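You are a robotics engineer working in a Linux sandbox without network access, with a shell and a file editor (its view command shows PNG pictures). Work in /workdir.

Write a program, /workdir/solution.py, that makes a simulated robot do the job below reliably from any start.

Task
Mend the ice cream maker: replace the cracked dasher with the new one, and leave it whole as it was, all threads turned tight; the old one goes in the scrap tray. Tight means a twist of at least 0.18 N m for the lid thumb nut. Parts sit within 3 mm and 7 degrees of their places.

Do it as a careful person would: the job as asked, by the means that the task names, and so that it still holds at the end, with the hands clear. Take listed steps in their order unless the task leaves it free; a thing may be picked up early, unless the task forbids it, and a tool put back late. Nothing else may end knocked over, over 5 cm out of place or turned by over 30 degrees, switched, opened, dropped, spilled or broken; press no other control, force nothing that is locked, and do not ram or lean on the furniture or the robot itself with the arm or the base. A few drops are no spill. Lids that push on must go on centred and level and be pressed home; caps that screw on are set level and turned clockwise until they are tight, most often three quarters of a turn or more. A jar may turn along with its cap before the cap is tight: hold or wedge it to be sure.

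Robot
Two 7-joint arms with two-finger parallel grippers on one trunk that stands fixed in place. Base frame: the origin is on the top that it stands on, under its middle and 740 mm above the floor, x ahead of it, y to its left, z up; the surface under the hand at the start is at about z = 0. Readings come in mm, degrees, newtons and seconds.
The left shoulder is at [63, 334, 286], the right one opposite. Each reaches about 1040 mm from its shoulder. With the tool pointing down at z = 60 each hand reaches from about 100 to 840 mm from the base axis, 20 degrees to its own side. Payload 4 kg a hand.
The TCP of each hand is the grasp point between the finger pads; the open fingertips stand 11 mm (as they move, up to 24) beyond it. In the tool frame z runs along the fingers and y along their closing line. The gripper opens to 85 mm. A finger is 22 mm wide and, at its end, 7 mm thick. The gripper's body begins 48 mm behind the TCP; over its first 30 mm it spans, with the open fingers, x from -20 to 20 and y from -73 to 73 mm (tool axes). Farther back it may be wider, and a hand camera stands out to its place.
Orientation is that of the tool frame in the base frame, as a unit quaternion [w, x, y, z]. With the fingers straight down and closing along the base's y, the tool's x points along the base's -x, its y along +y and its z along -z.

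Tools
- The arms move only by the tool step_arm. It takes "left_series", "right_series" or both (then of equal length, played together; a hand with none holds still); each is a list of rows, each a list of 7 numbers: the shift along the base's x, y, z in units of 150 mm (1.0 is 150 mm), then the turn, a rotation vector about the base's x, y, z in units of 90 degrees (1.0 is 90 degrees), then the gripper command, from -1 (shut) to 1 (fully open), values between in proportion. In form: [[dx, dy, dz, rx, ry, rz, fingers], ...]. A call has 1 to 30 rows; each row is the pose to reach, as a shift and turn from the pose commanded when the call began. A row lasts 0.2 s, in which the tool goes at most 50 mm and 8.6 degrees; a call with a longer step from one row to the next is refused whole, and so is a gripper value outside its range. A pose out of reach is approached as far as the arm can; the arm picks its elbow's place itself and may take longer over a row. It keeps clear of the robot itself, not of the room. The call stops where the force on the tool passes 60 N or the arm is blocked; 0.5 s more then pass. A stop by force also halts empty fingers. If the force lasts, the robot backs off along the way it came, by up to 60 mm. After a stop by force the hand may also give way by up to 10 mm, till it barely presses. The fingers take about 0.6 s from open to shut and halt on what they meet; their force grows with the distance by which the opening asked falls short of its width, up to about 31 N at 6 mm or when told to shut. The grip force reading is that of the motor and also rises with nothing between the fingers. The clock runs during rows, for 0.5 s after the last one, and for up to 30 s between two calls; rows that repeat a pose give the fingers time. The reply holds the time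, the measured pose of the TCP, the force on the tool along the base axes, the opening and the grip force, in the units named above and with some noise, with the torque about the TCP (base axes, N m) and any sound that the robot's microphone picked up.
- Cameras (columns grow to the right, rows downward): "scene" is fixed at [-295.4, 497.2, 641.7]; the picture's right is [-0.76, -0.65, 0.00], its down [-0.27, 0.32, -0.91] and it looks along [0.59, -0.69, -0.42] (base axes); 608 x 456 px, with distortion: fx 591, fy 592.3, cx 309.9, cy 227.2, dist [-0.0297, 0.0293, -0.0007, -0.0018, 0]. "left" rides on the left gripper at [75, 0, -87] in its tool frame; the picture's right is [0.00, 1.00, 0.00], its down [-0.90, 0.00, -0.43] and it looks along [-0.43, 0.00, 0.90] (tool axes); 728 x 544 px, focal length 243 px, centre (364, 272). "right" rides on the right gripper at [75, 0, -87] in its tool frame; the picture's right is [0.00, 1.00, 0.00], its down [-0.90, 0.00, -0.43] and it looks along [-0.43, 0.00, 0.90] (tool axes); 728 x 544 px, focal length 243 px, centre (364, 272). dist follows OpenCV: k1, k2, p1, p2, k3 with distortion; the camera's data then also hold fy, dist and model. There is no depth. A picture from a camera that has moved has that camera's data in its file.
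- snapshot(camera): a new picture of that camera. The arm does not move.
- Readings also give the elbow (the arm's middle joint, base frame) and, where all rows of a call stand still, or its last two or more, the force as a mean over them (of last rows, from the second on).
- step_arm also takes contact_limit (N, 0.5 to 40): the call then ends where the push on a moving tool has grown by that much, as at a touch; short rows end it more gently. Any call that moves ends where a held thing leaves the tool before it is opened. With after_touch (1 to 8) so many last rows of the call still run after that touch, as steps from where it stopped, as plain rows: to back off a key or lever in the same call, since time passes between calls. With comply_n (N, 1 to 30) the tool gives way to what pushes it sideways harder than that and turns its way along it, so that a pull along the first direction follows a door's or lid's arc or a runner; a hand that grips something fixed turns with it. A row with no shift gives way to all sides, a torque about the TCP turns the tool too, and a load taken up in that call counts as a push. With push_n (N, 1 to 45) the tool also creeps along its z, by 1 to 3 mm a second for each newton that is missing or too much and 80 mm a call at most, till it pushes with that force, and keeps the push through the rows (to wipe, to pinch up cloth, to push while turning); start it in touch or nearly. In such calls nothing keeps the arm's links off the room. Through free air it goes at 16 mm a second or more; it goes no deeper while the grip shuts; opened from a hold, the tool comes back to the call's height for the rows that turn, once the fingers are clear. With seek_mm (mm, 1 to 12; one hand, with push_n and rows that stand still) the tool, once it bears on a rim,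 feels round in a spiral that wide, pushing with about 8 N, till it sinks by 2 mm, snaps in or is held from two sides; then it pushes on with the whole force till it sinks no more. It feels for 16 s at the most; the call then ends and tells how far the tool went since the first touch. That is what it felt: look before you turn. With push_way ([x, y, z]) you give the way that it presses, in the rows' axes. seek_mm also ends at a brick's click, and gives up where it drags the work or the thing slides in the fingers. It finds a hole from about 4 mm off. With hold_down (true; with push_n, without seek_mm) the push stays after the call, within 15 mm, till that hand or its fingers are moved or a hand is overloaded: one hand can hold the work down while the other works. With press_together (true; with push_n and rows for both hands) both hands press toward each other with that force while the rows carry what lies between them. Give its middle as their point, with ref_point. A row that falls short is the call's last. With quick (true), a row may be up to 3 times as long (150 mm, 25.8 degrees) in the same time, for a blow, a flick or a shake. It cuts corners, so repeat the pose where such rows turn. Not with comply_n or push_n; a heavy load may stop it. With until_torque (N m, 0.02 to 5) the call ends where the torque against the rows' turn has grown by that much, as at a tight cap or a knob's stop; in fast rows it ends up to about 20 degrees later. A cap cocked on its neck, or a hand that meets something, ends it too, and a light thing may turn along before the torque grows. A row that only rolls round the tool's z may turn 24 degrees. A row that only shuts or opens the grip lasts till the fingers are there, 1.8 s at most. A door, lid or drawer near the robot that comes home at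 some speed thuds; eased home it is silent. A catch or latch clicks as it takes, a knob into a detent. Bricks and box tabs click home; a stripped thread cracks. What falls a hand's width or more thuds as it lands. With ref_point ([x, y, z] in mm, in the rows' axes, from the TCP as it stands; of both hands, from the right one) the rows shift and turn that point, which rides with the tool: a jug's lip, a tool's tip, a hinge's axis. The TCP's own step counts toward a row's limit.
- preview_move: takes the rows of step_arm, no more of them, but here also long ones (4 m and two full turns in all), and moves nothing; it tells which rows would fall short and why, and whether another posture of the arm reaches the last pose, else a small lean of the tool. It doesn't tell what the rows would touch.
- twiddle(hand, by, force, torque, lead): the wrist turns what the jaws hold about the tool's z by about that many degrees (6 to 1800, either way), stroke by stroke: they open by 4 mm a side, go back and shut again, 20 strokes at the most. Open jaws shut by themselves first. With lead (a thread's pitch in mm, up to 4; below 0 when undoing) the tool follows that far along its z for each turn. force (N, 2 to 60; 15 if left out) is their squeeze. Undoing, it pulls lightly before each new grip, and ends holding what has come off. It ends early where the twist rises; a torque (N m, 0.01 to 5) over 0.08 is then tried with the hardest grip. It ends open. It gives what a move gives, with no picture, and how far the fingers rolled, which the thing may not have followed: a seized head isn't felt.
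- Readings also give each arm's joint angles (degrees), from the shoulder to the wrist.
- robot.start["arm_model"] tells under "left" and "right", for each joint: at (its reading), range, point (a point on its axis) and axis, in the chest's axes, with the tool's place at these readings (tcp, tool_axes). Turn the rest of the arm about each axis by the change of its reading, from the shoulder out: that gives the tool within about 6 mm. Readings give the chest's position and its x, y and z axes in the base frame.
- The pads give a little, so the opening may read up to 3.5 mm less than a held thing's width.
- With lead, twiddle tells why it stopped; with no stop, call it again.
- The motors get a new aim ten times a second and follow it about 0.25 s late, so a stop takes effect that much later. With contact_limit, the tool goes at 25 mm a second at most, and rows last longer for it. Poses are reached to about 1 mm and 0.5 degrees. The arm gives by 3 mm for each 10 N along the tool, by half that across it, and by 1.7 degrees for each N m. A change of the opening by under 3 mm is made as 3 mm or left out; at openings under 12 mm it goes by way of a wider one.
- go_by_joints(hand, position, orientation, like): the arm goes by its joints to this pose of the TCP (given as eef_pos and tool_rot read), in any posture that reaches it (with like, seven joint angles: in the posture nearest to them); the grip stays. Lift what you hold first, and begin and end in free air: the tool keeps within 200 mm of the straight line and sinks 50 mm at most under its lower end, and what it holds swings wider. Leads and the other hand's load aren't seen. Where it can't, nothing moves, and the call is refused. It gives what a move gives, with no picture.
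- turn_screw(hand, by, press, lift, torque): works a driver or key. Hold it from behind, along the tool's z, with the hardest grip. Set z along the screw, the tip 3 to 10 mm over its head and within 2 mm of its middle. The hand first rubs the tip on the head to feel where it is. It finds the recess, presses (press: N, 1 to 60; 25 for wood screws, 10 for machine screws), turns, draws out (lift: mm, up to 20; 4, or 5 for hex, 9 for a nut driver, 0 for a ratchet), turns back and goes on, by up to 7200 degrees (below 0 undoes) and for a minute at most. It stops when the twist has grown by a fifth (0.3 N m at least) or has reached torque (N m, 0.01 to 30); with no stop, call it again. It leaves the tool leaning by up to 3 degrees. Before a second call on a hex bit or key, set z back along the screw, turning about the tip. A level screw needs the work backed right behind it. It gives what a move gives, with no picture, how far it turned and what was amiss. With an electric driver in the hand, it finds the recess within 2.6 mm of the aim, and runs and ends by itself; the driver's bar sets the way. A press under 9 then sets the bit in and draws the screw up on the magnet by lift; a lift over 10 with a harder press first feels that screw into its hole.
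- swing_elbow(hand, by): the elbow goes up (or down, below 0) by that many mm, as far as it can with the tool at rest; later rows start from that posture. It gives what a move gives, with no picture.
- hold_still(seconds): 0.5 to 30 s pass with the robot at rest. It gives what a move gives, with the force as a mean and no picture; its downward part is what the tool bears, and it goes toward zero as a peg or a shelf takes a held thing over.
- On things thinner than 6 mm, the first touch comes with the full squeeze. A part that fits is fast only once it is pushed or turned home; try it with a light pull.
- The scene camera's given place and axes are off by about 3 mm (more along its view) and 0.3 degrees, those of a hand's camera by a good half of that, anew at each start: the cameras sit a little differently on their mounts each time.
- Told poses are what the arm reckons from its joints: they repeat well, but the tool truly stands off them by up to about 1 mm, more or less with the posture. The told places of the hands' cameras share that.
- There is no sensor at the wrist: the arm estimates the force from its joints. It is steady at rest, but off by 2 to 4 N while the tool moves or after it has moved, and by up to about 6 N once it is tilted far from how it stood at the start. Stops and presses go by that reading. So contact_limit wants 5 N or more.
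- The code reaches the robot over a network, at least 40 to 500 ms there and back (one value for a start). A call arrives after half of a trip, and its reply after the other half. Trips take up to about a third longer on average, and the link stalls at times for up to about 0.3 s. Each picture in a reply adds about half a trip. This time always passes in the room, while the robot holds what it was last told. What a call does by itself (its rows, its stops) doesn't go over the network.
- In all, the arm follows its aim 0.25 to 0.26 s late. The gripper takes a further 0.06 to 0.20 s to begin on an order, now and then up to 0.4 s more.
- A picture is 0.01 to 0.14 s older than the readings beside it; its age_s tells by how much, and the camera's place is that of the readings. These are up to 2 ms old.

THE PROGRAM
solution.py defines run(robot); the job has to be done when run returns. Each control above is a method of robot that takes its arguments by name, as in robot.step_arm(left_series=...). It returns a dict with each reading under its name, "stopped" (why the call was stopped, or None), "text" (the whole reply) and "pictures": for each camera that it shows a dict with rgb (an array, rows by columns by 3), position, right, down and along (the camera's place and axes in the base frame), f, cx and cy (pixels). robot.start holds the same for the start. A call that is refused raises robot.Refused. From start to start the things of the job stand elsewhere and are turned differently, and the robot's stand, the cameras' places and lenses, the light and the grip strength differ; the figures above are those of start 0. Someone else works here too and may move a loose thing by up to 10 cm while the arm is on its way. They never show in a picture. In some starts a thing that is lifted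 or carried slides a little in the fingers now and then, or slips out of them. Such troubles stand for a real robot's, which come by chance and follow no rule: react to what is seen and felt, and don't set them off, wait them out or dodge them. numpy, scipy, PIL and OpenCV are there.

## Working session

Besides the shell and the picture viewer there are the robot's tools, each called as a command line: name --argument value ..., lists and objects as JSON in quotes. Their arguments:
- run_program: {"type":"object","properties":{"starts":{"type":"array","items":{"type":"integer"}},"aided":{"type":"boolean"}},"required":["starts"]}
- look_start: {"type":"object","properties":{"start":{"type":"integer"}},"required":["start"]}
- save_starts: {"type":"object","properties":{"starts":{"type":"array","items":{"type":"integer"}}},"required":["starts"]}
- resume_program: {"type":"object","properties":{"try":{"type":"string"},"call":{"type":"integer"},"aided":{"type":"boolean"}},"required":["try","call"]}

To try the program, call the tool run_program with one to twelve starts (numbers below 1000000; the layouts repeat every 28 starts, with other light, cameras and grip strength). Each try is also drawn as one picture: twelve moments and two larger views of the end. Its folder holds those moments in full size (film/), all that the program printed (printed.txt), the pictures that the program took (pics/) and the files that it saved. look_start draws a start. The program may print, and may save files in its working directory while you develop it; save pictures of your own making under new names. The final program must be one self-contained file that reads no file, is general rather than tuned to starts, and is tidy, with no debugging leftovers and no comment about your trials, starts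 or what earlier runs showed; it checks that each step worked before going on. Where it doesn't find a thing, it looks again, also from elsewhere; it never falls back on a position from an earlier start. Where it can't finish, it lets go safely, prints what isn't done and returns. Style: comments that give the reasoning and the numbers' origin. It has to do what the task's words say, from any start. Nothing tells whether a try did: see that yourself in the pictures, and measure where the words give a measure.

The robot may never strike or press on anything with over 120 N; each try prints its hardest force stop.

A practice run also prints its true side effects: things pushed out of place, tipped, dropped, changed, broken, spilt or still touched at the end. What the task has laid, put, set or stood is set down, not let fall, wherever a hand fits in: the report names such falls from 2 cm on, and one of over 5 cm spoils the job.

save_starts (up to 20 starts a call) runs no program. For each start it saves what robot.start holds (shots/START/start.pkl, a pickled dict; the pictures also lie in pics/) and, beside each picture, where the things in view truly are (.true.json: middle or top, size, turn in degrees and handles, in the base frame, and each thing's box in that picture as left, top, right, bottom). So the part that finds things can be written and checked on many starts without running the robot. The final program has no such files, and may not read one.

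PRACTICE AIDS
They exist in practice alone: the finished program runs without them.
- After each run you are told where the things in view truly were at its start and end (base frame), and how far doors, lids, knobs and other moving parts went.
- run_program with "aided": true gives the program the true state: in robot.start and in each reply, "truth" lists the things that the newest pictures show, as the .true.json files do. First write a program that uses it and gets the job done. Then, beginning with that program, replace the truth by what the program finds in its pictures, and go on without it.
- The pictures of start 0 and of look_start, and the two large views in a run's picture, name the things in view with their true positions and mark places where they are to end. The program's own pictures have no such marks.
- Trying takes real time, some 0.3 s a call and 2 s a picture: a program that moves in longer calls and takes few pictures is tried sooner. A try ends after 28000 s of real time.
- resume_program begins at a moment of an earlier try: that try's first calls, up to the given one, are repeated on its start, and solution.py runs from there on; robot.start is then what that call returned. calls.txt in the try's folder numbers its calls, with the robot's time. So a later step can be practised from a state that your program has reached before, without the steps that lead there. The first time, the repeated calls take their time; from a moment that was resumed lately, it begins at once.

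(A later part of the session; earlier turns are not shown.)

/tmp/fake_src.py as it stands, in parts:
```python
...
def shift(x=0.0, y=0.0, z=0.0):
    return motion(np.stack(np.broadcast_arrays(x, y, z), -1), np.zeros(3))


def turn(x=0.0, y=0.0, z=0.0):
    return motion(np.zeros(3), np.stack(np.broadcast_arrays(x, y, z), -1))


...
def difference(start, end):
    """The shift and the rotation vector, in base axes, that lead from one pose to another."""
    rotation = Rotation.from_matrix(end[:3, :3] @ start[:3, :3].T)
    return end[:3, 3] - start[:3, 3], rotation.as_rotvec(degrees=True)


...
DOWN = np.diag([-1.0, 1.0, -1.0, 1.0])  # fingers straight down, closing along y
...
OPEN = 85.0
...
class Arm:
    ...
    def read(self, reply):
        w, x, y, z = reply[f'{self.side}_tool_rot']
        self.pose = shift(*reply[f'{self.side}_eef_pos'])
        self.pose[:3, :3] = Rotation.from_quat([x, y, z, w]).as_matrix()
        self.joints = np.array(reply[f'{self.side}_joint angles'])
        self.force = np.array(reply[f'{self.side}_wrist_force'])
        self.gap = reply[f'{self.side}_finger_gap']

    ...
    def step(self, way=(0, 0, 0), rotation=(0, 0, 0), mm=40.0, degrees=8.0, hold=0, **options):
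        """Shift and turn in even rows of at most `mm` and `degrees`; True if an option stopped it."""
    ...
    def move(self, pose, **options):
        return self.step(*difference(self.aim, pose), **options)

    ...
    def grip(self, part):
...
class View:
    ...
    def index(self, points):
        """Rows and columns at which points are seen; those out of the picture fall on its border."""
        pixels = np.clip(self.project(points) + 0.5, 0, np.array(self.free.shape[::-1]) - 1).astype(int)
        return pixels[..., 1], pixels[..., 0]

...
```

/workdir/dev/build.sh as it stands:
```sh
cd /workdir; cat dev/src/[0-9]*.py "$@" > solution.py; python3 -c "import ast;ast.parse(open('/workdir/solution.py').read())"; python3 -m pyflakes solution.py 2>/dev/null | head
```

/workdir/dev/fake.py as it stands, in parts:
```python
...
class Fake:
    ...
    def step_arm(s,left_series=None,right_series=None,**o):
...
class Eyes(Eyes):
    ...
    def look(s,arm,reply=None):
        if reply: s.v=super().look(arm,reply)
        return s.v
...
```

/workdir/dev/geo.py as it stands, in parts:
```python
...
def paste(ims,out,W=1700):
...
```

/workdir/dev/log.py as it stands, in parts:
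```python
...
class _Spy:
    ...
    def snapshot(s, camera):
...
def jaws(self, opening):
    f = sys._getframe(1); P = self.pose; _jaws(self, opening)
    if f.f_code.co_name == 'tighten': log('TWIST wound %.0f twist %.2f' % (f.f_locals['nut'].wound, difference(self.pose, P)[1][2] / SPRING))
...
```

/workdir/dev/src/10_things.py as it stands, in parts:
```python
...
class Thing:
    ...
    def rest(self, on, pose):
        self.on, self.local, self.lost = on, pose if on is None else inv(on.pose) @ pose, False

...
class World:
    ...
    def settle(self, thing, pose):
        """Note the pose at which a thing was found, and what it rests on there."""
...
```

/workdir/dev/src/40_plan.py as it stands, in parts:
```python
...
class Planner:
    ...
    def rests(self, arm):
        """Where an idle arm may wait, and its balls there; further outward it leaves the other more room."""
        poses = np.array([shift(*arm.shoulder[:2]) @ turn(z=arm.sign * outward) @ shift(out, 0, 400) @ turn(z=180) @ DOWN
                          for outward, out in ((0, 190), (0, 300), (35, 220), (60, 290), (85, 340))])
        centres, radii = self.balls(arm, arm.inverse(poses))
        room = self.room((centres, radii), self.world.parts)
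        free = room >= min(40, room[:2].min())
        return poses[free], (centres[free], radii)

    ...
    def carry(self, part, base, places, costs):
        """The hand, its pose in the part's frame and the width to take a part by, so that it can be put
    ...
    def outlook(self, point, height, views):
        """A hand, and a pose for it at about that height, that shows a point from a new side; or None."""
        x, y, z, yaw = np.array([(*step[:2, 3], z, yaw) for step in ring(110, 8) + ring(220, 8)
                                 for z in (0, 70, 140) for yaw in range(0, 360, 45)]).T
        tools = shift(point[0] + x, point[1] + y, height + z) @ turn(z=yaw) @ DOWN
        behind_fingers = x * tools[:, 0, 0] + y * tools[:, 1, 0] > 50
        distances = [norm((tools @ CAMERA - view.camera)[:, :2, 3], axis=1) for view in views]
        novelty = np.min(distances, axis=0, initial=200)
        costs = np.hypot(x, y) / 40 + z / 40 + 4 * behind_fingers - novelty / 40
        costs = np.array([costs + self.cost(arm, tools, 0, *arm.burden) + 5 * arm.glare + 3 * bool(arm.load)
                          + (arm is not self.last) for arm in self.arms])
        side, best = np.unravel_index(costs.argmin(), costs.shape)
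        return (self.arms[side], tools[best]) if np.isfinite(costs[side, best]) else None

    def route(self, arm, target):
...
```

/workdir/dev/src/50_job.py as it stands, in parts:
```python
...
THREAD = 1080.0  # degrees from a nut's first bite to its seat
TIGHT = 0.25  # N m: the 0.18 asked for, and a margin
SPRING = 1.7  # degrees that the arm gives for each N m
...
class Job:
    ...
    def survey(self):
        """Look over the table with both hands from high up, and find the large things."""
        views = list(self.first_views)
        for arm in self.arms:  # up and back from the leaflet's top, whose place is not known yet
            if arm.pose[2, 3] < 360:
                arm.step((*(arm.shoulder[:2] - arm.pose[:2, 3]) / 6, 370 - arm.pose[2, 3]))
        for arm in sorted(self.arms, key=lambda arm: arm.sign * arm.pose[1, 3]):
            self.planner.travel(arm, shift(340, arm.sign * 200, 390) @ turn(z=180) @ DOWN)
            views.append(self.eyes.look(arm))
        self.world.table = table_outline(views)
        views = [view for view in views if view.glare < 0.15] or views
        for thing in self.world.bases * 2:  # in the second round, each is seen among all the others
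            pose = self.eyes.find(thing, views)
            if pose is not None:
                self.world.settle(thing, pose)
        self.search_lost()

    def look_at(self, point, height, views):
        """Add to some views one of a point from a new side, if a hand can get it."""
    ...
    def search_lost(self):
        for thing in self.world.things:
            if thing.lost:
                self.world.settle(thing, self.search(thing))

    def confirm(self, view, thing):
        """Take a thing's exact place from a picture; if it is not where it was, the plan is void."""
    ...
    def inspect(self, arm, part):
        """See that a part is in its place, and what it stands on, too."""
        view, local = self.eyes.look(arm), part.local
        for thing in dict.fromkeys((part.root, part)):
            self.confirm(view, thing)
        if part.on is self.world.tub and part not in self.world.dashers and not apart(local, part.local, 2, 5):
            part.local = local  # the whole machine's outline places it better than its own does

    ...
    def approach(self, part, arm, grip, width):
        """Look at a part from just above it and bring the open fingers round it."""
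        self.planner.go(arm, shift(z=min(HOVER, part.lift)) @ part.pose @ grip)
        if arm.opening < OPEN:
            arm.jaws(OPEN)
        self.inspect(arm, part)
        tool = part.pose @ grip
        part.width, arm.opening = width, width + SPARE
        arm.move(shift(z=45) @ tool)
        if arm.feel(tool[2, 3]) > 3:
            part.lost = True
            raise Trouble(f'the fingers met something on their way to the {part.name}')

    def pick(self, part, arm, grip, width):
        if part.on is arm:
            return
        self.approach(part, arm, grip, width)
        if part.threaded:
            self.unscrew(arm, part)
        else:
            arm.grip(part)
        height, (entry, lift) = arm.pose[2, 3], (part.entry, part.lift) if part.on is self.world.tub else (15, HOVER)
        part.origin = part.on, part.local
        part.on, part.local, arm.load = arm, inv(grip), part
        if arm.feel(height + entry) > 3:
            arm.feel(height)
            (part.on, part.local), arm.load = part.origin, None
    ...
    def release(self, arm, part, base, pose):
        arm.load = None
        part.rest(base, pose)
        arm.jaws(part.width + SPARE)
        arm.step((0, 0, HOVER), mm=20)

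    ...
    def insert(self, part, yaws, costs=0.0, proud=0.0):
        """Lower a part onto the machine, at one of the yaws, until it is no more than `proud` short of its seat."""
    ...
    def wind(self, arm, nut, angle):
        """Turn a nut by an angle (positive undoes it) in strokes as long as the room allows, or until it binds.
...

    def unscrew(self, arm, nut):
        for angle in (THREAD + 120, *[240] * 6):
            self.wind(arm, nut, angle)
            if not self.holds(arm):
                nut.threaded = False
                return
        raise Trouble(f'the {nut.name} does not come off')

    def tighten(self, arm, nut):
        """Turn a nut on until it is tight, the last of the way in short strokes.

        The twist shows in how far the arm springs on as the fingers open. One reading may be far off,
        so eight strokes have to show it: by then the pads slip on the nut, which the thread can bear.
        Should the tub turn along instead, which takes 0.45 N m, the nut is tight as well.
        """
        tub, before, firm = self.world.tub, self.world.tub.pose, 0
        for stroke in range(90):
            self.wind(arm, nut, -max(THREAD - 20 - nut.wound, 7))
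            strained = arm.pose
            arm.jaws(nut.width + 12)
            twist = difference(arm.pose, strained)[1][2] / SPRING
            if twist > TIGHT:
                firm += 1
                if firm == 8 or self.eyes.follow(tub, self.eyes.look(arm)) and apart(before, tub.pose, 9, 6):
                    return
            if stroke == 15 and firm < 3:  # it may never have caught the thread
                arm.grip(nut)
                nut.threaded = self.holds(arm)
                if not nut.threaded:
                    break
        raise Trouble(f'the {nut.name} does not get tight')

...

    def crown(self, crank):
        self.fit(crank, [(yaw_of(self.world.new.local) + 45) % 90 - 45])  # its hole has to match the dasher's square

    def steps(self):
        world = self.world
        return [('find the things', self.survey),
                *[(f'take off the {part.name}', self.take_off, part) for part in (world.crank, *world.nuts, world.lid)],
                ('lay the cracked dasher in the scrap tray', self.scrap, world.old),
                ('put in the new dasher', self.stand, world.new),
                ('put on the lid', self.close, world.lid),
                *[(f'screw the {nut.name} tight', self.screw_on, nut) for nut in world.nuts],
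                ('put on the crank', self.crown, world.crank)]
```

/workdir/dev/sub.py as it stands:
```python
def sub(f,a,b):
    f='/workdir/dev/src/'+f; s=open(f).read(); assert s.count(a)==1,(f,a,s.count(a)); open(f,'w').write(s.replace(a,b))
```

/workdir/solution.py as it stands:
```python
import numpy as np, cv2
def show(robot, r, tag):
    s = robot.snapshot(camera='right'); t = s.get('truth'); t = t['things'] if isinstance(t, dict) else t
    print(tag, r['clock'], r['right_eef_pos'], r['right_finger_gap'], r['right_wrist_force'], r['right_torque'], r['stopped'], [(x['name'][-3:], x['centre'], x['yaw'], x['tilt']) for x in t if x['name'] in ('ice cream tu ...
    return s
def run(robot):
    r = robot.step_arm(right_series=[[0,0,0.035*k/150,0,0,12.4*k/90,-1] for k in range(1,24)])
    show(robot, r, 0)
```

resume_program --try "038_start83" --call 31 --aided true

```text
start 83: the program ran to its end; ended at 97 s after 2 calls; force stops 0; side effects: none; picture: runs/041_start83/film.png
truly, at the start (base frame, mm): ice cream tub middle [317.0, -217.0, 68.0], turned -37.0 degrees; new dasher middle [243.0, -457.0, 82.0], turned -113.0 degrees; ice cream lid middle [317.0, -217.0, 134.0], turned -37.0 degrees; ice cream crank middle [335.0, -231.0, 176.0], turned -37.0 degrees; lid thumb nut middle [247.0, -164.0, 132.0], turned -37.0 degrees; lid thumb nut middle [387.0, -270.0, 132.0], turned -37.0 degrees; cracked dasher middle [317.0, -217.0, 94.0], turned -37.0 degrees; scrap top [458.0, 149.0, 4.0], turned -73.0 degrees; ice cream leaflet middle [590.0, -226.0, 133.0], turned -98.0 degrees; scrap tray middle [458.0, 149.0, 15.0], turned -73.0 degrees; dasher holder middle [243.0, -457.0, 11.0], turned -113.0 degrees
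truly, at the end (base frame, mm): ice cream tub middle [316.0, -225.0, 68.0], turned -62.0 degrees; new dasher middle [243.0, -457.0, 82.0], turned -113.0 degrees; ice cream lid middle [316.0, -225.0, 134.0], turned -62.0 degrees; ice cream crank middle [356.0, -43.0, 23.0], turned 45.0 degrees; lid thumb nut middle [274.0, -148.0, 132.0], turned -62.0 degrees; lid thumb nut middle [357.0, -303.0, 132.0], turned -116.0 degrees; cracked dasher middle [316.0, -226.0, 94.0], turned -42.0 degrees; scrap top [458.0, 149.0, 4.0], turned -73.0 degrees; ice cream leaflet middle [590.0, -226.0, 133.0], turned -98.0 degrees; dasher holder middle [243.0, -457.0, 11.0], turned -113.0 degrees; scrap tray middle [458.0, 149.0, 15.0], turned -73.0 degrees
0 96.4 [386.2, -270.6, 150.2] 0.0 [-0.4, -3.1, -0.7] [0.48, -0.08, -0.15] stopped in row 2 (right hand): the held thing left the tool; the commanded pose is now the measured one [('tub', [316.0, -225.0, 68.0], -62.0, 0), ('nut', [357.0, -303.0, 132.0], -116.0, 0)]
```

```bash
cd /workdir; python3 -c "
from PIL import Image
a=Image.open('runs/039_start83/a.png').crop((264,230,464,430)).resize((400,400));b=Image.open('runs/040_start83/a.png').crop((264,230,464,430)).resize((400,400))
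c=Image.new('RGB',(800,400));c.paste(a,(0,0));c.paste(b,(400,0));c.save('dev/m1.png')"
```

```text
(no output)
```

View /workdir/dev/m1.png

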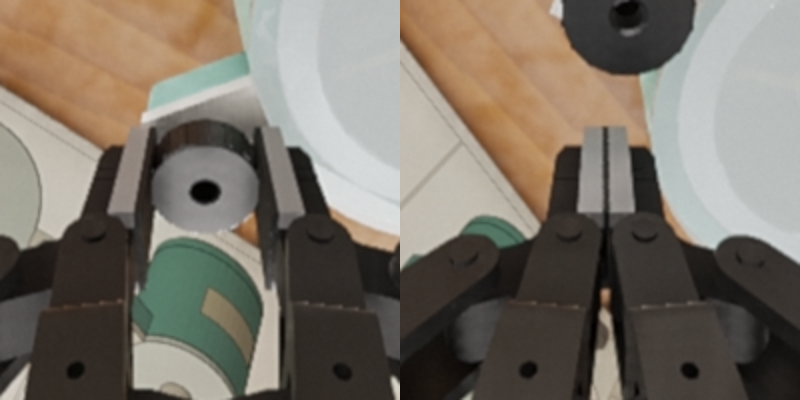

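```bash
cd /workdir; python3 - <<'E'
s=open('solution.py').read(); i=s.index('def run')
open('solution.py','w').write(s[:i]+'''def run(robot):
    r = robot.step_arm(right_series=[[0,0,0.017*k/150,0,0,6*k/90,-1] for k in range(1,6)])
    show(robot, r, 'slow')
    for n in range(3):
        r = robot.step_arm(right_series=[[0,0,0.035*k/150,0,0,12.4*k/90,-1] for k in range(1,7)])
        show(robot, r, 'fast')
''')
E
```

```text
(no output)
```

resume_program --try "038_start83" --call 31 --aided true

```text
start 83: the program ran to its end; ended at 105 s after 8 calls; force stops 0; side effects: ic nut1 is still touched; picture: runs/042_start83/film.png
truly, at the start (base frame, mm): ice cream tub middle [317.0, -217.0, 68.0], turned -37.0 degrees; new dasher middle [243.0, -457.0, 82.0], turned -113.0 degrees; ice cream lid middle [317.0, -217.0, 134.0], turned -37.0 degrees; ice cream crank middle [335.0, -231.0, 176.0], turned -37.0 degrees; lid thumb nut middle [247.0, -164.0, 132.0], turned -37.0 degrees; lid thumb nut middle [387.0, -270.0, 132.0], turned -37.0 degrees; cracked dasher middle [317.0, -217.0, 94.0], turned -37.0 degrees; scrap top [458.0, 149.0, 4.0], turned -73.0 degrees; ice cream leaflet middle [590.0, -226.0, 133.0], turned -98.0 degrees; scrap tray middle [458.0, 149.0, 15.0], turned -73.0 degrees; dasher holder middle [243.0, -457.0, 11.0], turned -113.0 degrees
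truly, at the end (base frame, mm): ice cream tub middle [317.0, -217.0, 68.0], turned -37.0 degrees; new dasher middle [243.0, -457.0, 82.0], turned -113.0 degrees; ice cream lid middle [317.0, -217.0, 134.0], turned -37.0 degrees; ice cream crank middle [356.0, -43.0, 23.0], turned 45.0 degrees; lid thumb nut middle [247.0, -164.0, 132.0], turned -37.0 degrees; lid thumb nut middle [387.0, -271.0, 132.0], turned -144.0 degrees; cracked dasher middle [317.0, -217.0, 94.0], turned -37.0 degrees; scrap top [458.0, 149.0, 4.0], turned -73.0 degrees; ice cream leaflet middle [590.0, -226.0, 133.0], turned -98.0 degrees; dasher holder middle [243.0, -457.0, 11.0], turned -113.0 degrees; scrap tray middle [458.0, 149.0, 15.0], turned -73.0 degrees
slow 97.1 [386.5, -271.0, 149.4] 27.5 [-0.6, -0.5, -1.8] [0.0, -0.06, -0.07] None [('tub', [317.0, -217.0, 68.0], -37.0, 0), ('nut', [387.0, -270.0, 132.0], -7.0, 0)]
fast 99.4 [387.2, -270.9, 149.6] 27.5 [3.2, -3.5, -2.5] [0.27, 0.05, 0.13] None [('tub', [317.0, -217.0, 68.0], -37.0, 0), ('nut', [387.0, -270.0, 132.0], 67.0, 0)]
fast 101.7 [387.2, -270.3, 149.9] 27.5 [-0.9, 1.0, -0.4] [0.04, -0.45, -0.14] None [('tub', [317.0, -217.0, 68.0], -37.0, 0), ('nut', [387.0, -270.0, 132.0], 141.0, 0)]
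fast 104.1 [386.6, -270.1, 150.1] 27.5 [2.1, 1.0, -0.7] [0.21, -0.31, 0.06] None [('tub', [317.0, -217.0, 68.0], -37.0, 0), ('nut', [387.0, -271.0, 132.0], -144.0, 0)]
```

```bash
cd /workdir; python3 - <<'E'
s=open('solution.py').read(); i=s.index('def run')
open('solution.py','w').write(s[:i]+'''def run(robot):
    r = robot.step_arm(right_series=[[0,0,0,0,0,0,-1]]*12)
    show(robot, r, 'still')
    r = robot.step_arm(right_series=[[0,0,0,0,0,12.4*k/90,-1] for k in range(1,7)])
    show(robot, r, 'fast')
''')
E
```

```text
(no output)
```

resume_program --try "038_start83" --call 31 --aided true

```text
start 83: the program ran to its end; ended at 101 s after 4 calls; force stops 0; side effects: ic nut1 is still touched; picture: runs/043_start83/film.png
truly, at the start (base frame, mm): ice cream tub middle [317.0, -217.0, 68.0], turned -37.0 degrees; new dasher middle [243.0, -457.0, 82.0], turned -113.0 degrees; ice cream lid middle [317.0, -217.0, 134.0], turned -37.0 degrees; ice cream crank middle [335.0, -231.0, 176.0], turned -37.0 degrees; lid thumb nut middle [247.0, -164.0, 132.0], turned -37.0 degrees; lid thumb nut middle [387.0, -270.0, 132.0], turned -37.0 degrees; cracked dasher middle [317.0, -217.0, 94.0], turned -37.0 degrees; scrap top [458.0, 149.0, 4.0], turned -73.0 degrees; ice cream leaflet middle [590.0, -226.0, 133.0], turned -98.0 degrees; scrap tray middle [458.0, 149.0, 15.0], turned -73.0 degrees; dasher holder middle [243.0, -457.0, 11.0], turned -113.0 degrees
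truly, at the end (base frame, mm): ice cream tub middle [317.0, -217.0, 68.0], turned -37.0 degrees; new dasher middle [243.0, -457.0, 82.0], turned -113.0 degrees; ice cream lid middle [317.0, -217.0, 134.0], turned -37.0 degrees; ice cream crank middle [356.0, -43.0, 23.0], turned 45.0 degrees; lid thumb nut middle [247.0, -164.0, 132.0], turned -37.0 degrees; lid thumb nut middle [387.0, -270.0, 132.0], turned 37.0 degrees; cracked dasher middle [317.0, -217.0, 94.0], turned -37.0 degrees; scrap top [458.0, 149.0, 4.0], turned -73.0 degrees; ice cream leaflet middle [590.0, -226.0, 133.0], turned -98.0 degrees; dasher holder middle [243.0, -457.0, 11.0], turned -113.0 degrees; scrap tray middle [458.0, 149.0, 15.0], turned -73.0 degrees
still 98.5 [386.3, -270.8, 149.3] 27.5 [-1.9, -1.3, -0.5] [0.16, -0.14, -0.25] None [('tub', [317.0, -217.0, 68.0], -37.0, 0), ('nut', [387.0, -270.0, 132.0], -38.0, 0)]
fast 100.8 [386.9, -271.1, 149.6] 27.5 [-0.2, -1.1, -1.8] [0.14, -0.24, 0.03] None [('tub', [317.0, -217.0, 68.0], -37.0, 0), ('nut', [387.0, -270.0, 132.0], 37.0, 0)]
```

```bash
cd /workdir/dev; cat > /tmp/e.py <<'E'
import sys; sys.path.insert(0,'/workdir/dev')
from sub import sub
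sub('50_job.py', """    def unscrew(self, arm, nut):
""", """    def unscrew(self, arm, nut):
        for _ in range(3):  # a tight nut is eased loose: a jerk can drag the machine
            self.wind(arm, nut, SHORT)
""")
sub('50_job.py', "-max(THREAD - 20 - nut.wound, 7))", "-max(THREAD - 20 - nut.wound, SHORT))")
sub('50_job.py', """TIGHT = 0.25""", """SHORT = 7.0  # degrees; a stroke that strains a tight nut without dragging the machine far
TIGHT = 0.25""")
sub('50_job.py', """    def crown(self, crank):""", """    def turn_back(self, tub):
        \"\"\"Should the machine have turned on the spot along with a nut, turn it back by the lid's hub.\"\"\"
        lid, (way, rotation) = self.world.lid, difference(tub.pose, self.first_pose)
        if norm(rotation) < 15 or norm(way) > 30:  # so far off, it stands where someone else has put it
            return
        plan = self.planner.carry(lid, tub, turn(*rotation) @ lid.seat[None], np.zeros(1))
        if plan:
            arm, pose = plan[0], tub.pose @ turn(*rotation)
            self.approach(lid, *plan)
            arm.grip(lid)
            arm.move(pose @ inv(tub.pose) @ arm.aim, degrees=3)
            tub.rest(None, pose)
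            self.release(arm, lid, tub, lid.pose)
            self.inspect(arm, lid)

    def crown(self, crank):""")
sub('50_job.py', """                ('put on the crank',""", """                ('turn the machine as it stood', self.turn_back, world.tub),
                ('put on the crank',""")
sub('50_job.py', """for arm in self.arms]

    # ---- looking""", """for arm in self.arms]
        self.first_pose = None  # the machine's

    # ---- looking""")
sub('50_job.py', """                self.world.settle(thing, pose)
        self.search_lost()
""", """                self.world.settle(thing, pose)
        self.search_lost()
        self.first_pose = self.world.tub.pose
""")
sub('40_plan.py', """        poses = np.array([shift(*arm.shoulder[:2]) @ turn(z=arm.sign * outward) @ shift(out, 0, 400) @ turn(z=180) @ DOWN
                          for outward, out in ((0, 190), (0, 300), (35, 220), (60, 290), (85, 340))])
""", """        outward, out = np.array([(0, 190), (0, 300), (35, 220), (60, 290), (85, 340)]).T
        poses = shift(*arm.shoulder[:2]) @ turn(z=arm.sign * outward) @ shift(out, 0, 400) @ turn(z=180) @ DOWN
""")
E
python3 /tmp/e.py && cat > test_turn.py <<'E'

_survey = Job.survey
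def survey(self):
    _survey(self); self.first_pose = self.first_pose @ turn(z=22)
Job.survey = survey
E
cd ..; bash dev/build.sh dev/log.py dev/test_turn.py; OMP_NUM_THREADS=1 python3 dev/fake.py 3
```

```text
3 sim 518 cpu 7 R0 R0 L0 R0 R50 R10 R0 R0 L0 R0 [320, 320, 320, 320] []
```

run_program --starts '[84]' --aided true

```text
start 84: the program ran to its end; ended at 977 s after 479 calls; force stops 0; side effects: none; picture: runs/044_start84/film.png
truly, at the start (base frame, mm): ice cream tub middle [248.0, -164.0, 68.0], turned -35.0 degrees; new dasher middle [214.0, -418.0, 82.0], turned -71.0 degrees; ice cream lid middle [248.0, -164.0, 134.0], turned -35.0 degrees; ice cream crank middle [267.0, -177.0, 176.0], turned -35.0 degrees; lid thumb nut middle [176.0, -114.0, 132.0], turned -35.0 degrees; lid thumb nut middle [321.0, -214.0, 132.0], turned -35.0 degrees; cracked dasher middle [248.0, -164.0, 94.0], turned -35.0 degrees; scrap top [379.0, 134.0, 4.0], turned -61.0 degrees; ice cream leaflet middle [588.0, -223.0, 133.0], turned -96.0 degrees; dasher holder middle [214.0, -418.0, 11.0], turned -71.0 degrees; scrap tray middle [379.0, 134.0, 15.0], turned -61.0 degrees
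truly, at the end (base frame, mm): ice cream tub middle [248.0, -162.0, 68.0], turned -30.0 degrees; new dasher middle [248.0, -163.0, 94.0], turned -29.0 degrees; ice cream lid middle [249.0, -163.0, 134.0], turned -30.0 degrees; ice cream crank middle [250.0, 23.0, 23.0], turned 90.0 degrees; lid thumb nut middle [171.0, -119.0, 131.0], turned 27.0 degrees; lid thumb nut middle [324.0, -206.0, 131.0], turned -92.0 degrees; cracked dasher middle [382.0, 134.0, 9.0], turned 29.0 degrees; scrap top [379.0, 134.0, 4.0], turned -61.0 degrees; dasher holder middle [213.0, -418.0, 11.0], turned -71.0 degrees; ice cream leaflet middle [588.0, -223.0, 133.0], turned -96.0 degrees; scrap tray middle [379.0, 134.0, 15.0], turned -61.0 degrees
Trying to turn the machine as it stood: the tub has moved.
Trying to turn the machine as it stood: the tub has moved.
Trying to turn the machine as it stood: the tub has moved.
Trying to turn the machine as it stood: the tub has moved.
Trying to turn the machine as it stood: the tub has moved.
Trying to turn the machine as it stood: the tub has moved.
Trying to turn the machine as it stood: the tub has moved.
Trying to turn the machine as it stood: the tub has moved.
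Trying to turn the machine as it stood: the tub has moved.
Not done: turn the machine as it stood; put on the crank.
t 976.5
```

```bash
cd /workdir; bash dev/brief.sh 044; grep -n "turn the machine" -A22 runs/044_start84/log.txt | cut -c1-170
```

```text
## 044_start84 ['cpu 70.641057389']
    001 find dasher holder 0.67 [ 214.8 -419.     0. ]
    001 find dasher holder 0.67 [ 214.8 -419.     0. ]
    screw the second thumb nut tight call 281 nudges 1
    turn the machine as it stood call 379  the tub has moved
    turn the machine as it stood call 379  the tub has moved
    turn the machine as it stood call 379  the tub has moved
    turn the machine as it stood call 379  the tub has moved
    turn the machine as it stood call 379  the tub has moved
    turn the machine as it stood call 379  the tub has moved
    turn the machine as it stood call 379  the tub has moved
    turn the machine as it stood call 379  the tub has moved
    turn the machine as it stood call 379  the tub has moved
    rolled [] set()
485:==== turn the machine as it stood call 379
486-380 783.3 r travel<go<approach [ 175.6 -116.7  249.1] [ -0.1  -0.1 150.5] f [-1.9 -1.4 -0.3] tz 0.02 gap 52.4 q [ 37  -5 -22 122  -2  62 -88]
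487-381 789.4 r swing<travel<go [ 248.8 -164.1  210.8] [   0.1   -0.2 -124.1] f [-1.2 -1.2 -0.2] tz 0.03 gap 52.4 q [ 31   0 -10 126   0  54  15]
488-382 790.9 r jaws<jaws<approach [ 248.9 -164.1  210.8] [   0.1   -0.2 -124.1] f [-1.3 -0.9 -0.2] tz 0.03 gap 85.2 q [ 31   0 -10 126   0  54  15]
489-383 LOOK look042.png right look<inspect<approach
490-      follow tub True 0.89 moved [ 0.  -0.6  0. ] [0.  0.  0.2] true-est [-0.7  0.   0.7] yaw -34/-33.9 tilt 0/0.0
491-      follow lid True 0.91 moved [0.1 0.  0. ] [-0.4 -0.6  0.2] true-est [ 1.5 -0.1  0.2] yaw -34/-33.7 tilt 0/0.7
492-384 793.7 r move<approach<turn_back [ 248.3 -165.   195.8] [   0.1   -0.2 -124.1] f [-1.2  0.2 -0.3] tz 0.18 gap 60.5 q [ 32   2 -10 128   1  50  14]
493-385 796.5 r feel<approach<turn_back [ 248.6 -164.8  150.2] [   0.1   -0.2 -124.1] f [0.4 1.3 0.4] tz 0.17 gap 60.5 q [ 32   8 -10 133   2  39  12]
494-386 798.0 r jaws<jaws<grip [ 249.2 -165.2  150.8] [   0.2   -0.1 -124.1] f [ 1.5 -0.2  0. ] tz -0.04 gap 36.0 q [ 32   8 -10 133   2  40  12]
495-387 800.4 r move<turn_back<step2 [ 248.6 -164.7  150.9] [   0.1   -0.1 -103.8] f [ 2.9 -1.1  0.5] tz -0.62 gap 35.2 q [ 29   8 -13 133   3  39  32]
496-388 801.9 r jaws<jaws<release [ 248.3 -164.5  150.9] [   0.1   -0.1 -102.8] f [0.3 1.  0.5] tz 0.03 gap 60.5 q [ 29   8 -13 133   3  39  33]
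497-389 803.5 r release<turn_back<step2 [ 248.8 -164.2  211.2] [   0.2    0.1 -102.8] f [1.6 0.  0.3] tz -0.17 gap 60.5 q [ 28   0 -13 126   0  54  36]
498-390 LOOK look043.png right look<inspect<turn_back
499-      follow tub True 0.80 moved [-0.2 -0.2 -0.9] [  0.   0. -19.] true-est [-0.4  0.6  1.6] yaw -32/-31.6 tilt 0/0.0
500-!!!! TROUBLE the tub has moved
501-391 807.5 r feel<back_off<attempt [ 248.3 -164.4  270.5] [   0.2    0.1 -102.8] f [-0.6  2.4 -0.4] tz -0.1 gap 60.5 q [ 27  -5 -13 118  -1  66  38]
502-392 809.8 r swing<travel<go [ 248.4 -164.3  210.5] [   0.    -0.2 -121.4] f [-0.5 -0.5  0.8] tz 0.04 gap 60.5 q [ 27   0 -14 126   0  54  18]
503-393 811.3 r jaws<jaws<approach [ 248.4 -164.4  210.2] [   0.    -0.2 -121.4] f [-0.9 -0.5  1. ] tz 0.04 gap 85.2 q [ 27   0 -14 126   0  54  18]
504-394 LOOK look044.png right look<inspect<approach
505-      follow tub True 0.85 moved [-0.6 -0.   0. ] [ 0.   0.  -0.3] true-est [0.2 0.6 1.6] yaw -32/-31.9 tilt 0/0.0
506-      follow lid True 0.88 moved [0.6 0.4 0.4] [-1.4 -0.   0.2] true-est [ 0.6 -0.2  0.6] yaw -32/-31.6 tilt 0/1.4
507-395 814.0 r move<approach<turn_back [ 247.4 -164.3  194.9] [  -0.    -0.3 -121.9] f [-1.2 -0.1 -0.2] tz -0.01 gap 60.5 q [ 27   2 -14 128   1  50  16]
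```

```bash
cd /workdir/dev; cat > /tmp/e.py <<'E'
import sys; sys.path.insert(0,'/workdir/dev')
from sub import sub
s=open('src/50_job.py').read(); i=s.index('    def turn_back'); k=s.index('    def crown')
open('src/50_job.py','w').write(s[:i]+s[k:])
sub('50_job.py', """                ('turn the machine as it stood', self.turn_back, world.tub),
""", "")
sub('50_job.py', """on their way to the {part.name}')
""", """on their way to the {part.name}')
        if part.threaded and self.planner.doubt < 1.5:  # after repeated trouble the job itself comes first
            self.drag_back(arm, part)

    def drag_back(self, arm, nut):
        \"\"\"Should the machine have swung round in the work, bring it back by the nut between the fingers.\"\"\"
        tub = self.world.tub
        way, rotation = difference(tub.pose, self.first_pose)
        if norm(rotation) > 15 and norm(way) < 30:  # further off, it stands where someone else has put it
            arm.grip(nut)
            arm.move(self.first_pose @ inv(tub.pose) @ arm.aim, mm=4, degrees=3)
            arm.jaws(nut.width + 12)
            tub.rest(None, self.first_pose)
            self.confirm(self.eyes.look(arm), tub)
""")
E
python3 /tmp/e.py && cat > test_turn.py <<'E'

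_survey = Job.survey
def survey(self):
    self.arms[1].opening = 0; self.arms[1].step((0,0,120)); self.arms[1].jaws(OPEN); self.eyes.offsets['right'] = []
    self.first_views = [self.eyes.look(a) for a in self.arms]
    self.world.crank.rest(None, shift(340, -59) @ turn(z=45))
    _survey(self); self.first_pose = shift(317, -217) @ turn(z=-37 + 180 * (self.first_pose[1, 0] > 0))
Job.survey = survey
_steps = Job.steps
Job.steps = lambda self: _steps(self)[:4]
E
cd ..; bash dev/build.sh dev/log.py dev/test_turn.py; OMP_NUM_THREADS=1 python3 dev/fake.py 3
```

```text
3 sim 518 cpu 8 R0 R0 L0 R0 R50 R10 R0 R0 L0 R0 [320, 320, 320, 320] []
```

resume_program --try "038_start83" --call 32 --aided true

```text
start 83: the program crashed; ended at 97 s after 0 calls; force stops 0; side effects: none; picture: runs/045_start83/film.png
truly, at the start (base frame, mm): ice cream tub middle [317.0, -217.0, 68.0], turned -37.0 degrees; new dasher middle [243.0, -457.0, 82.0], turned -113.0 degrees; ice cream lid middle [317.0, -217.0, 134.0], turned -37.0 degrees; ice cream crank middle [335.0, -231.0, 176.0], turned -37.0 degrees; lid thumb nut middle [247.0, -164.0, 132.0], turned -37.0 degrees; lid thumb nut middle [387.0, -270.0, 132.0], turned -37.0 degrees; cracked dasher middle [317.0, -217.0, 94.0], turned -37.0 degrees; scrap top [458.0, 149.0, 4.0], turned -73.0 degrees; ice cream leaflet middle [590.0, -226.0, 133.0], turned -98.0 degrees; scrap tray middle [458.0, 149.0, 15.0], turned -73.0 degrees; dasher holder middle [243.0, -457.0, 11.0], turned -113.0 degrees
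truly, at the end (base frame, mm): ice cream tub middle [316.0, -226.0, 68.0], turned -63.0 degrees; new dasher middle [243.0, -457.0, 82.0], turned -113.0 degrees; ice cream lid middle [316.0, -226.0, 134.0], turned -63.0 degrees; ice cream crank middle [356.0, -43.0, 23.0], turned 45.0 degrees; lid thumb nut middle [276.0, -148.0, 132.0], turned -63.0 degrees; lid thumb nut middle [356.0, -305.0, 132.0], turned -117.0 degrees; cracked dasher middle [316.0, -227.0, 94.0], turned -49.0 degrees; scrap top [458.0, 149.0, 4.0], turned -73.0 degrees; ice cream leaflet middle [590.0, -226.0, 133.0], turned -98.0 degrees; dasher holder middle [243.0, -457.0, 11.0], turned -113.0 degrees; scrap tray middle [458.0, 149.0, 15.0], turned -73.0 degrees
Traceback (most recent call last):
  File "solution.py", line 1650, in run
    job = _S['job'] = Job(_Spy(robot)); t0 = time.process_time()
                      ~~~^^^^^^^^^^^^^
  File "solution.py", line 1152, in __init__
    self.first_views = [self.eyes.look(arm, robot.start) for arm in self.arms]
                        ~~~~~~~~~~~~~~^^^^^^^^^^^^^^^^^^
  File "solution.py", line 708, in look
    picture, offsets = (reply or self.robot.snapshot(camera=arm.side))['pictures'][arm.side], self.offsets[arm.side]
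                       ~~~~~~~~~~~~~~~~~~~~~~~~~~~~~~~~~~~~~~~~~~~~~~~~~~~~~~~~~~~^^^^^^^^^^
KeyError: 'left'
```

```bash
cd /workdir; bash dev/brief.sh 045; grep -n "drag_back" -A2 runs/045_start83/log.txt | cut -c1-170
```

```text
## 045_start83 []
    rolled [] set()
```

```bash
cd /workdir/dev; cat > test_turn.py <<'E'

_survey = Job.survey
def survey(self):
    self.world.crank.rest(None, shift(340, -59) @ turn(z=45))
    _survey(self); self.first_pose = shift(317, -217) @ turn(z=-37 + 180 * (self.first_pose[1, 0] > 0))
Job.survey = survey
_steps = Job.steps
Job.steps = lambda self: _steps(self)[:4]
_run = run
def run(robot):
    robot.step_arm(right_series=[[0,0,k*.25,0,0,0,-1] for k in range(1,7)])
    r = robot.step_arm(right_series=[[0,0,0,0,0,0,1]]*3)
    st = dict(robot.start); st.update(r); st['pictures'] = {c: robot.snapshot(camera=c)['pictures'][c] for c in ('left','right')}
    robot.start = st
    _run(robot)
E
cd ..; bash dev/build.sh dev/log.py dev/test_turn.py
```

```text
(no output)
```

resume_program --try "038_start83" --call 32 --aided true

```text
start 83: the program ran to its end; ended at 350 s after 96 calls; force stops 0; side effects: none; picture: runs/046_start83/film.png
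truly, at the start (base frame, mm): ice cream tub middle [317.0, -217.0, 68.0], turned -37.0 degrees; new dasher middle [243.0, -457.0, 82.0], turned -113.0 degrees; ice cream lid middle [317.0, -217.0, 134.0], turned -37.0 degrees; ice cream crank middle [335.0, -231.0, 176.0], turned -37.0 degrees; lid thumb nut middle [247.0, -164.0, 132.0], turned -37.0 degrees; lid thumb nut middle [387.0, -270.0, 132.0], turned -37.0 degrees; cracked dasher middle [317.0, -217.0, 94.0], turned -37.0 degrees; scrap top [458.0, 149.0, 4.0], turned -73.0 degrees; ice cream leaflet middle [590.0, -226.0, 133.0], turned -98.0 degrees; scrap tray middle [458.0, 149.0, 15.0], turned -73.0 degrees; dasher holder middle [243.0, -457.0, 11.0], turned -113.0 degrees
truly, at the end (base frame, mm): ice cream tub middle [329.0, -211.0, 68.0], turned -45.0 degrees; new dasher middle [243.0, -457.0, 82.0], turned -113.0 degrees; ice cream lid middle [329.0, -211.0, 134.0], turned -45.0 degrees; ice cream crank middle [356.0, -43.0, 23.0], turned 45.0 degrees; lid thumb nut middle [280.0, 30.0, 11.0], turned 16.0 degrees; lid thumb nut middle [220.0, -63.0, 11.0], turned -119.0 degrees; cracked dasher middle [329.0, -212.0, 94.0], turned -31.0 degrees; scrap top [458.0, 149.0, 4.0], turned -73.0 degrees; scrap tray middle [458.0, 149.0, 15.0], turned -73.0 degrees; ice cream leaflet middle [590.0, -226.0, 133.0], turned -98.0 degrees
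t 350.3
```

```bash
cd /workdir; bash dev/brief.sh 046; grep -n "drag_back" -A2 runs/046_start83/log.txt | cut -c1-170
```

```text
## 046_start83 ['cpu 29.798951262000003']
    001 find leaflet 0.46
    001 find dasher holder 0.61 [ 242.6 -459.1   -0. ]
    001 find dasher holder 0.61 [ 242.6 -459.1   -0. ]
    003 follow tub True 0.87 moved [13.9  3.8  0.1] [ 0.   0.  -8.4] true-est [0.1 0.2 0.4] yaw -45/-45.4 tilt 0/0.0
    rolled [] set()
24: 11 151.0 r move<drag_back<approach [ 392.1 -274.5  151.2] [  0.6   0.7 172.7] f [ 8.  -9.8  1. ] tz -0.19 gap 27.5 q [  5  17  -6 120   3  43 -21]
25: 12 153.3 r jaws<jaws<drag_back [ 392.9 -275.6  149.8] [  0.3   0.5 172.5] f [-0.2 -0.8 -0.3] tz -0.12 gap 40.5 q [  5  17  -6 120   3  43 -20]
26: 13 LOOK look003.png right look<drag_back<approach
27-      follow tub True 0.87 moved [13.9  3.8  0.1] [ 0.   0.  -8.4] true-est [0.1 0.2 0.4] yaw -45/-45.4 tilt 0/0.0
28- 14 155.4 r jaws<jaws<grip [ 393.  -275.6  149.9] [  0.3   0.5 172.5] f [-0.1 -0.9 -0.1] tz -0.12 gap 27.5 q [  5  17  -6 120   3  43 -20]
```

```bash
cd /workdir/dev; cat > /tmp/e.py <<'E'
import sys; sys.path.insert(0,'/workdir/dev')
from sub import sub
sub('50_job.py', """        tub = self.world.tub
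        way, rotation = difference(tub.pose, self.first_pose)
""", """        tub, grip = self.world.tub, inv(nut.pose) @ arm.aim
        way, rotation = difference(tub.pose, self.first_pose)
""")
sub('50_job.py', """            self.confirm(self.eyes.look(arm), tub)
""", """            self.confirm(self.eyes.look(arm), tub)
            arm.move(nut.pose @ grip)
""")
E
python3 /tmp/e.py && cd .. && bash dev/build.sh dev/log.py && OMP_NUM_THREADS=1 python3 dev/fake.py 3
```

```text
3 sim 518 cpu 7 R0 R0 L0 R0 R50 R10 R0 R0 L0 R0 [320, 320, 320, 320] []
```

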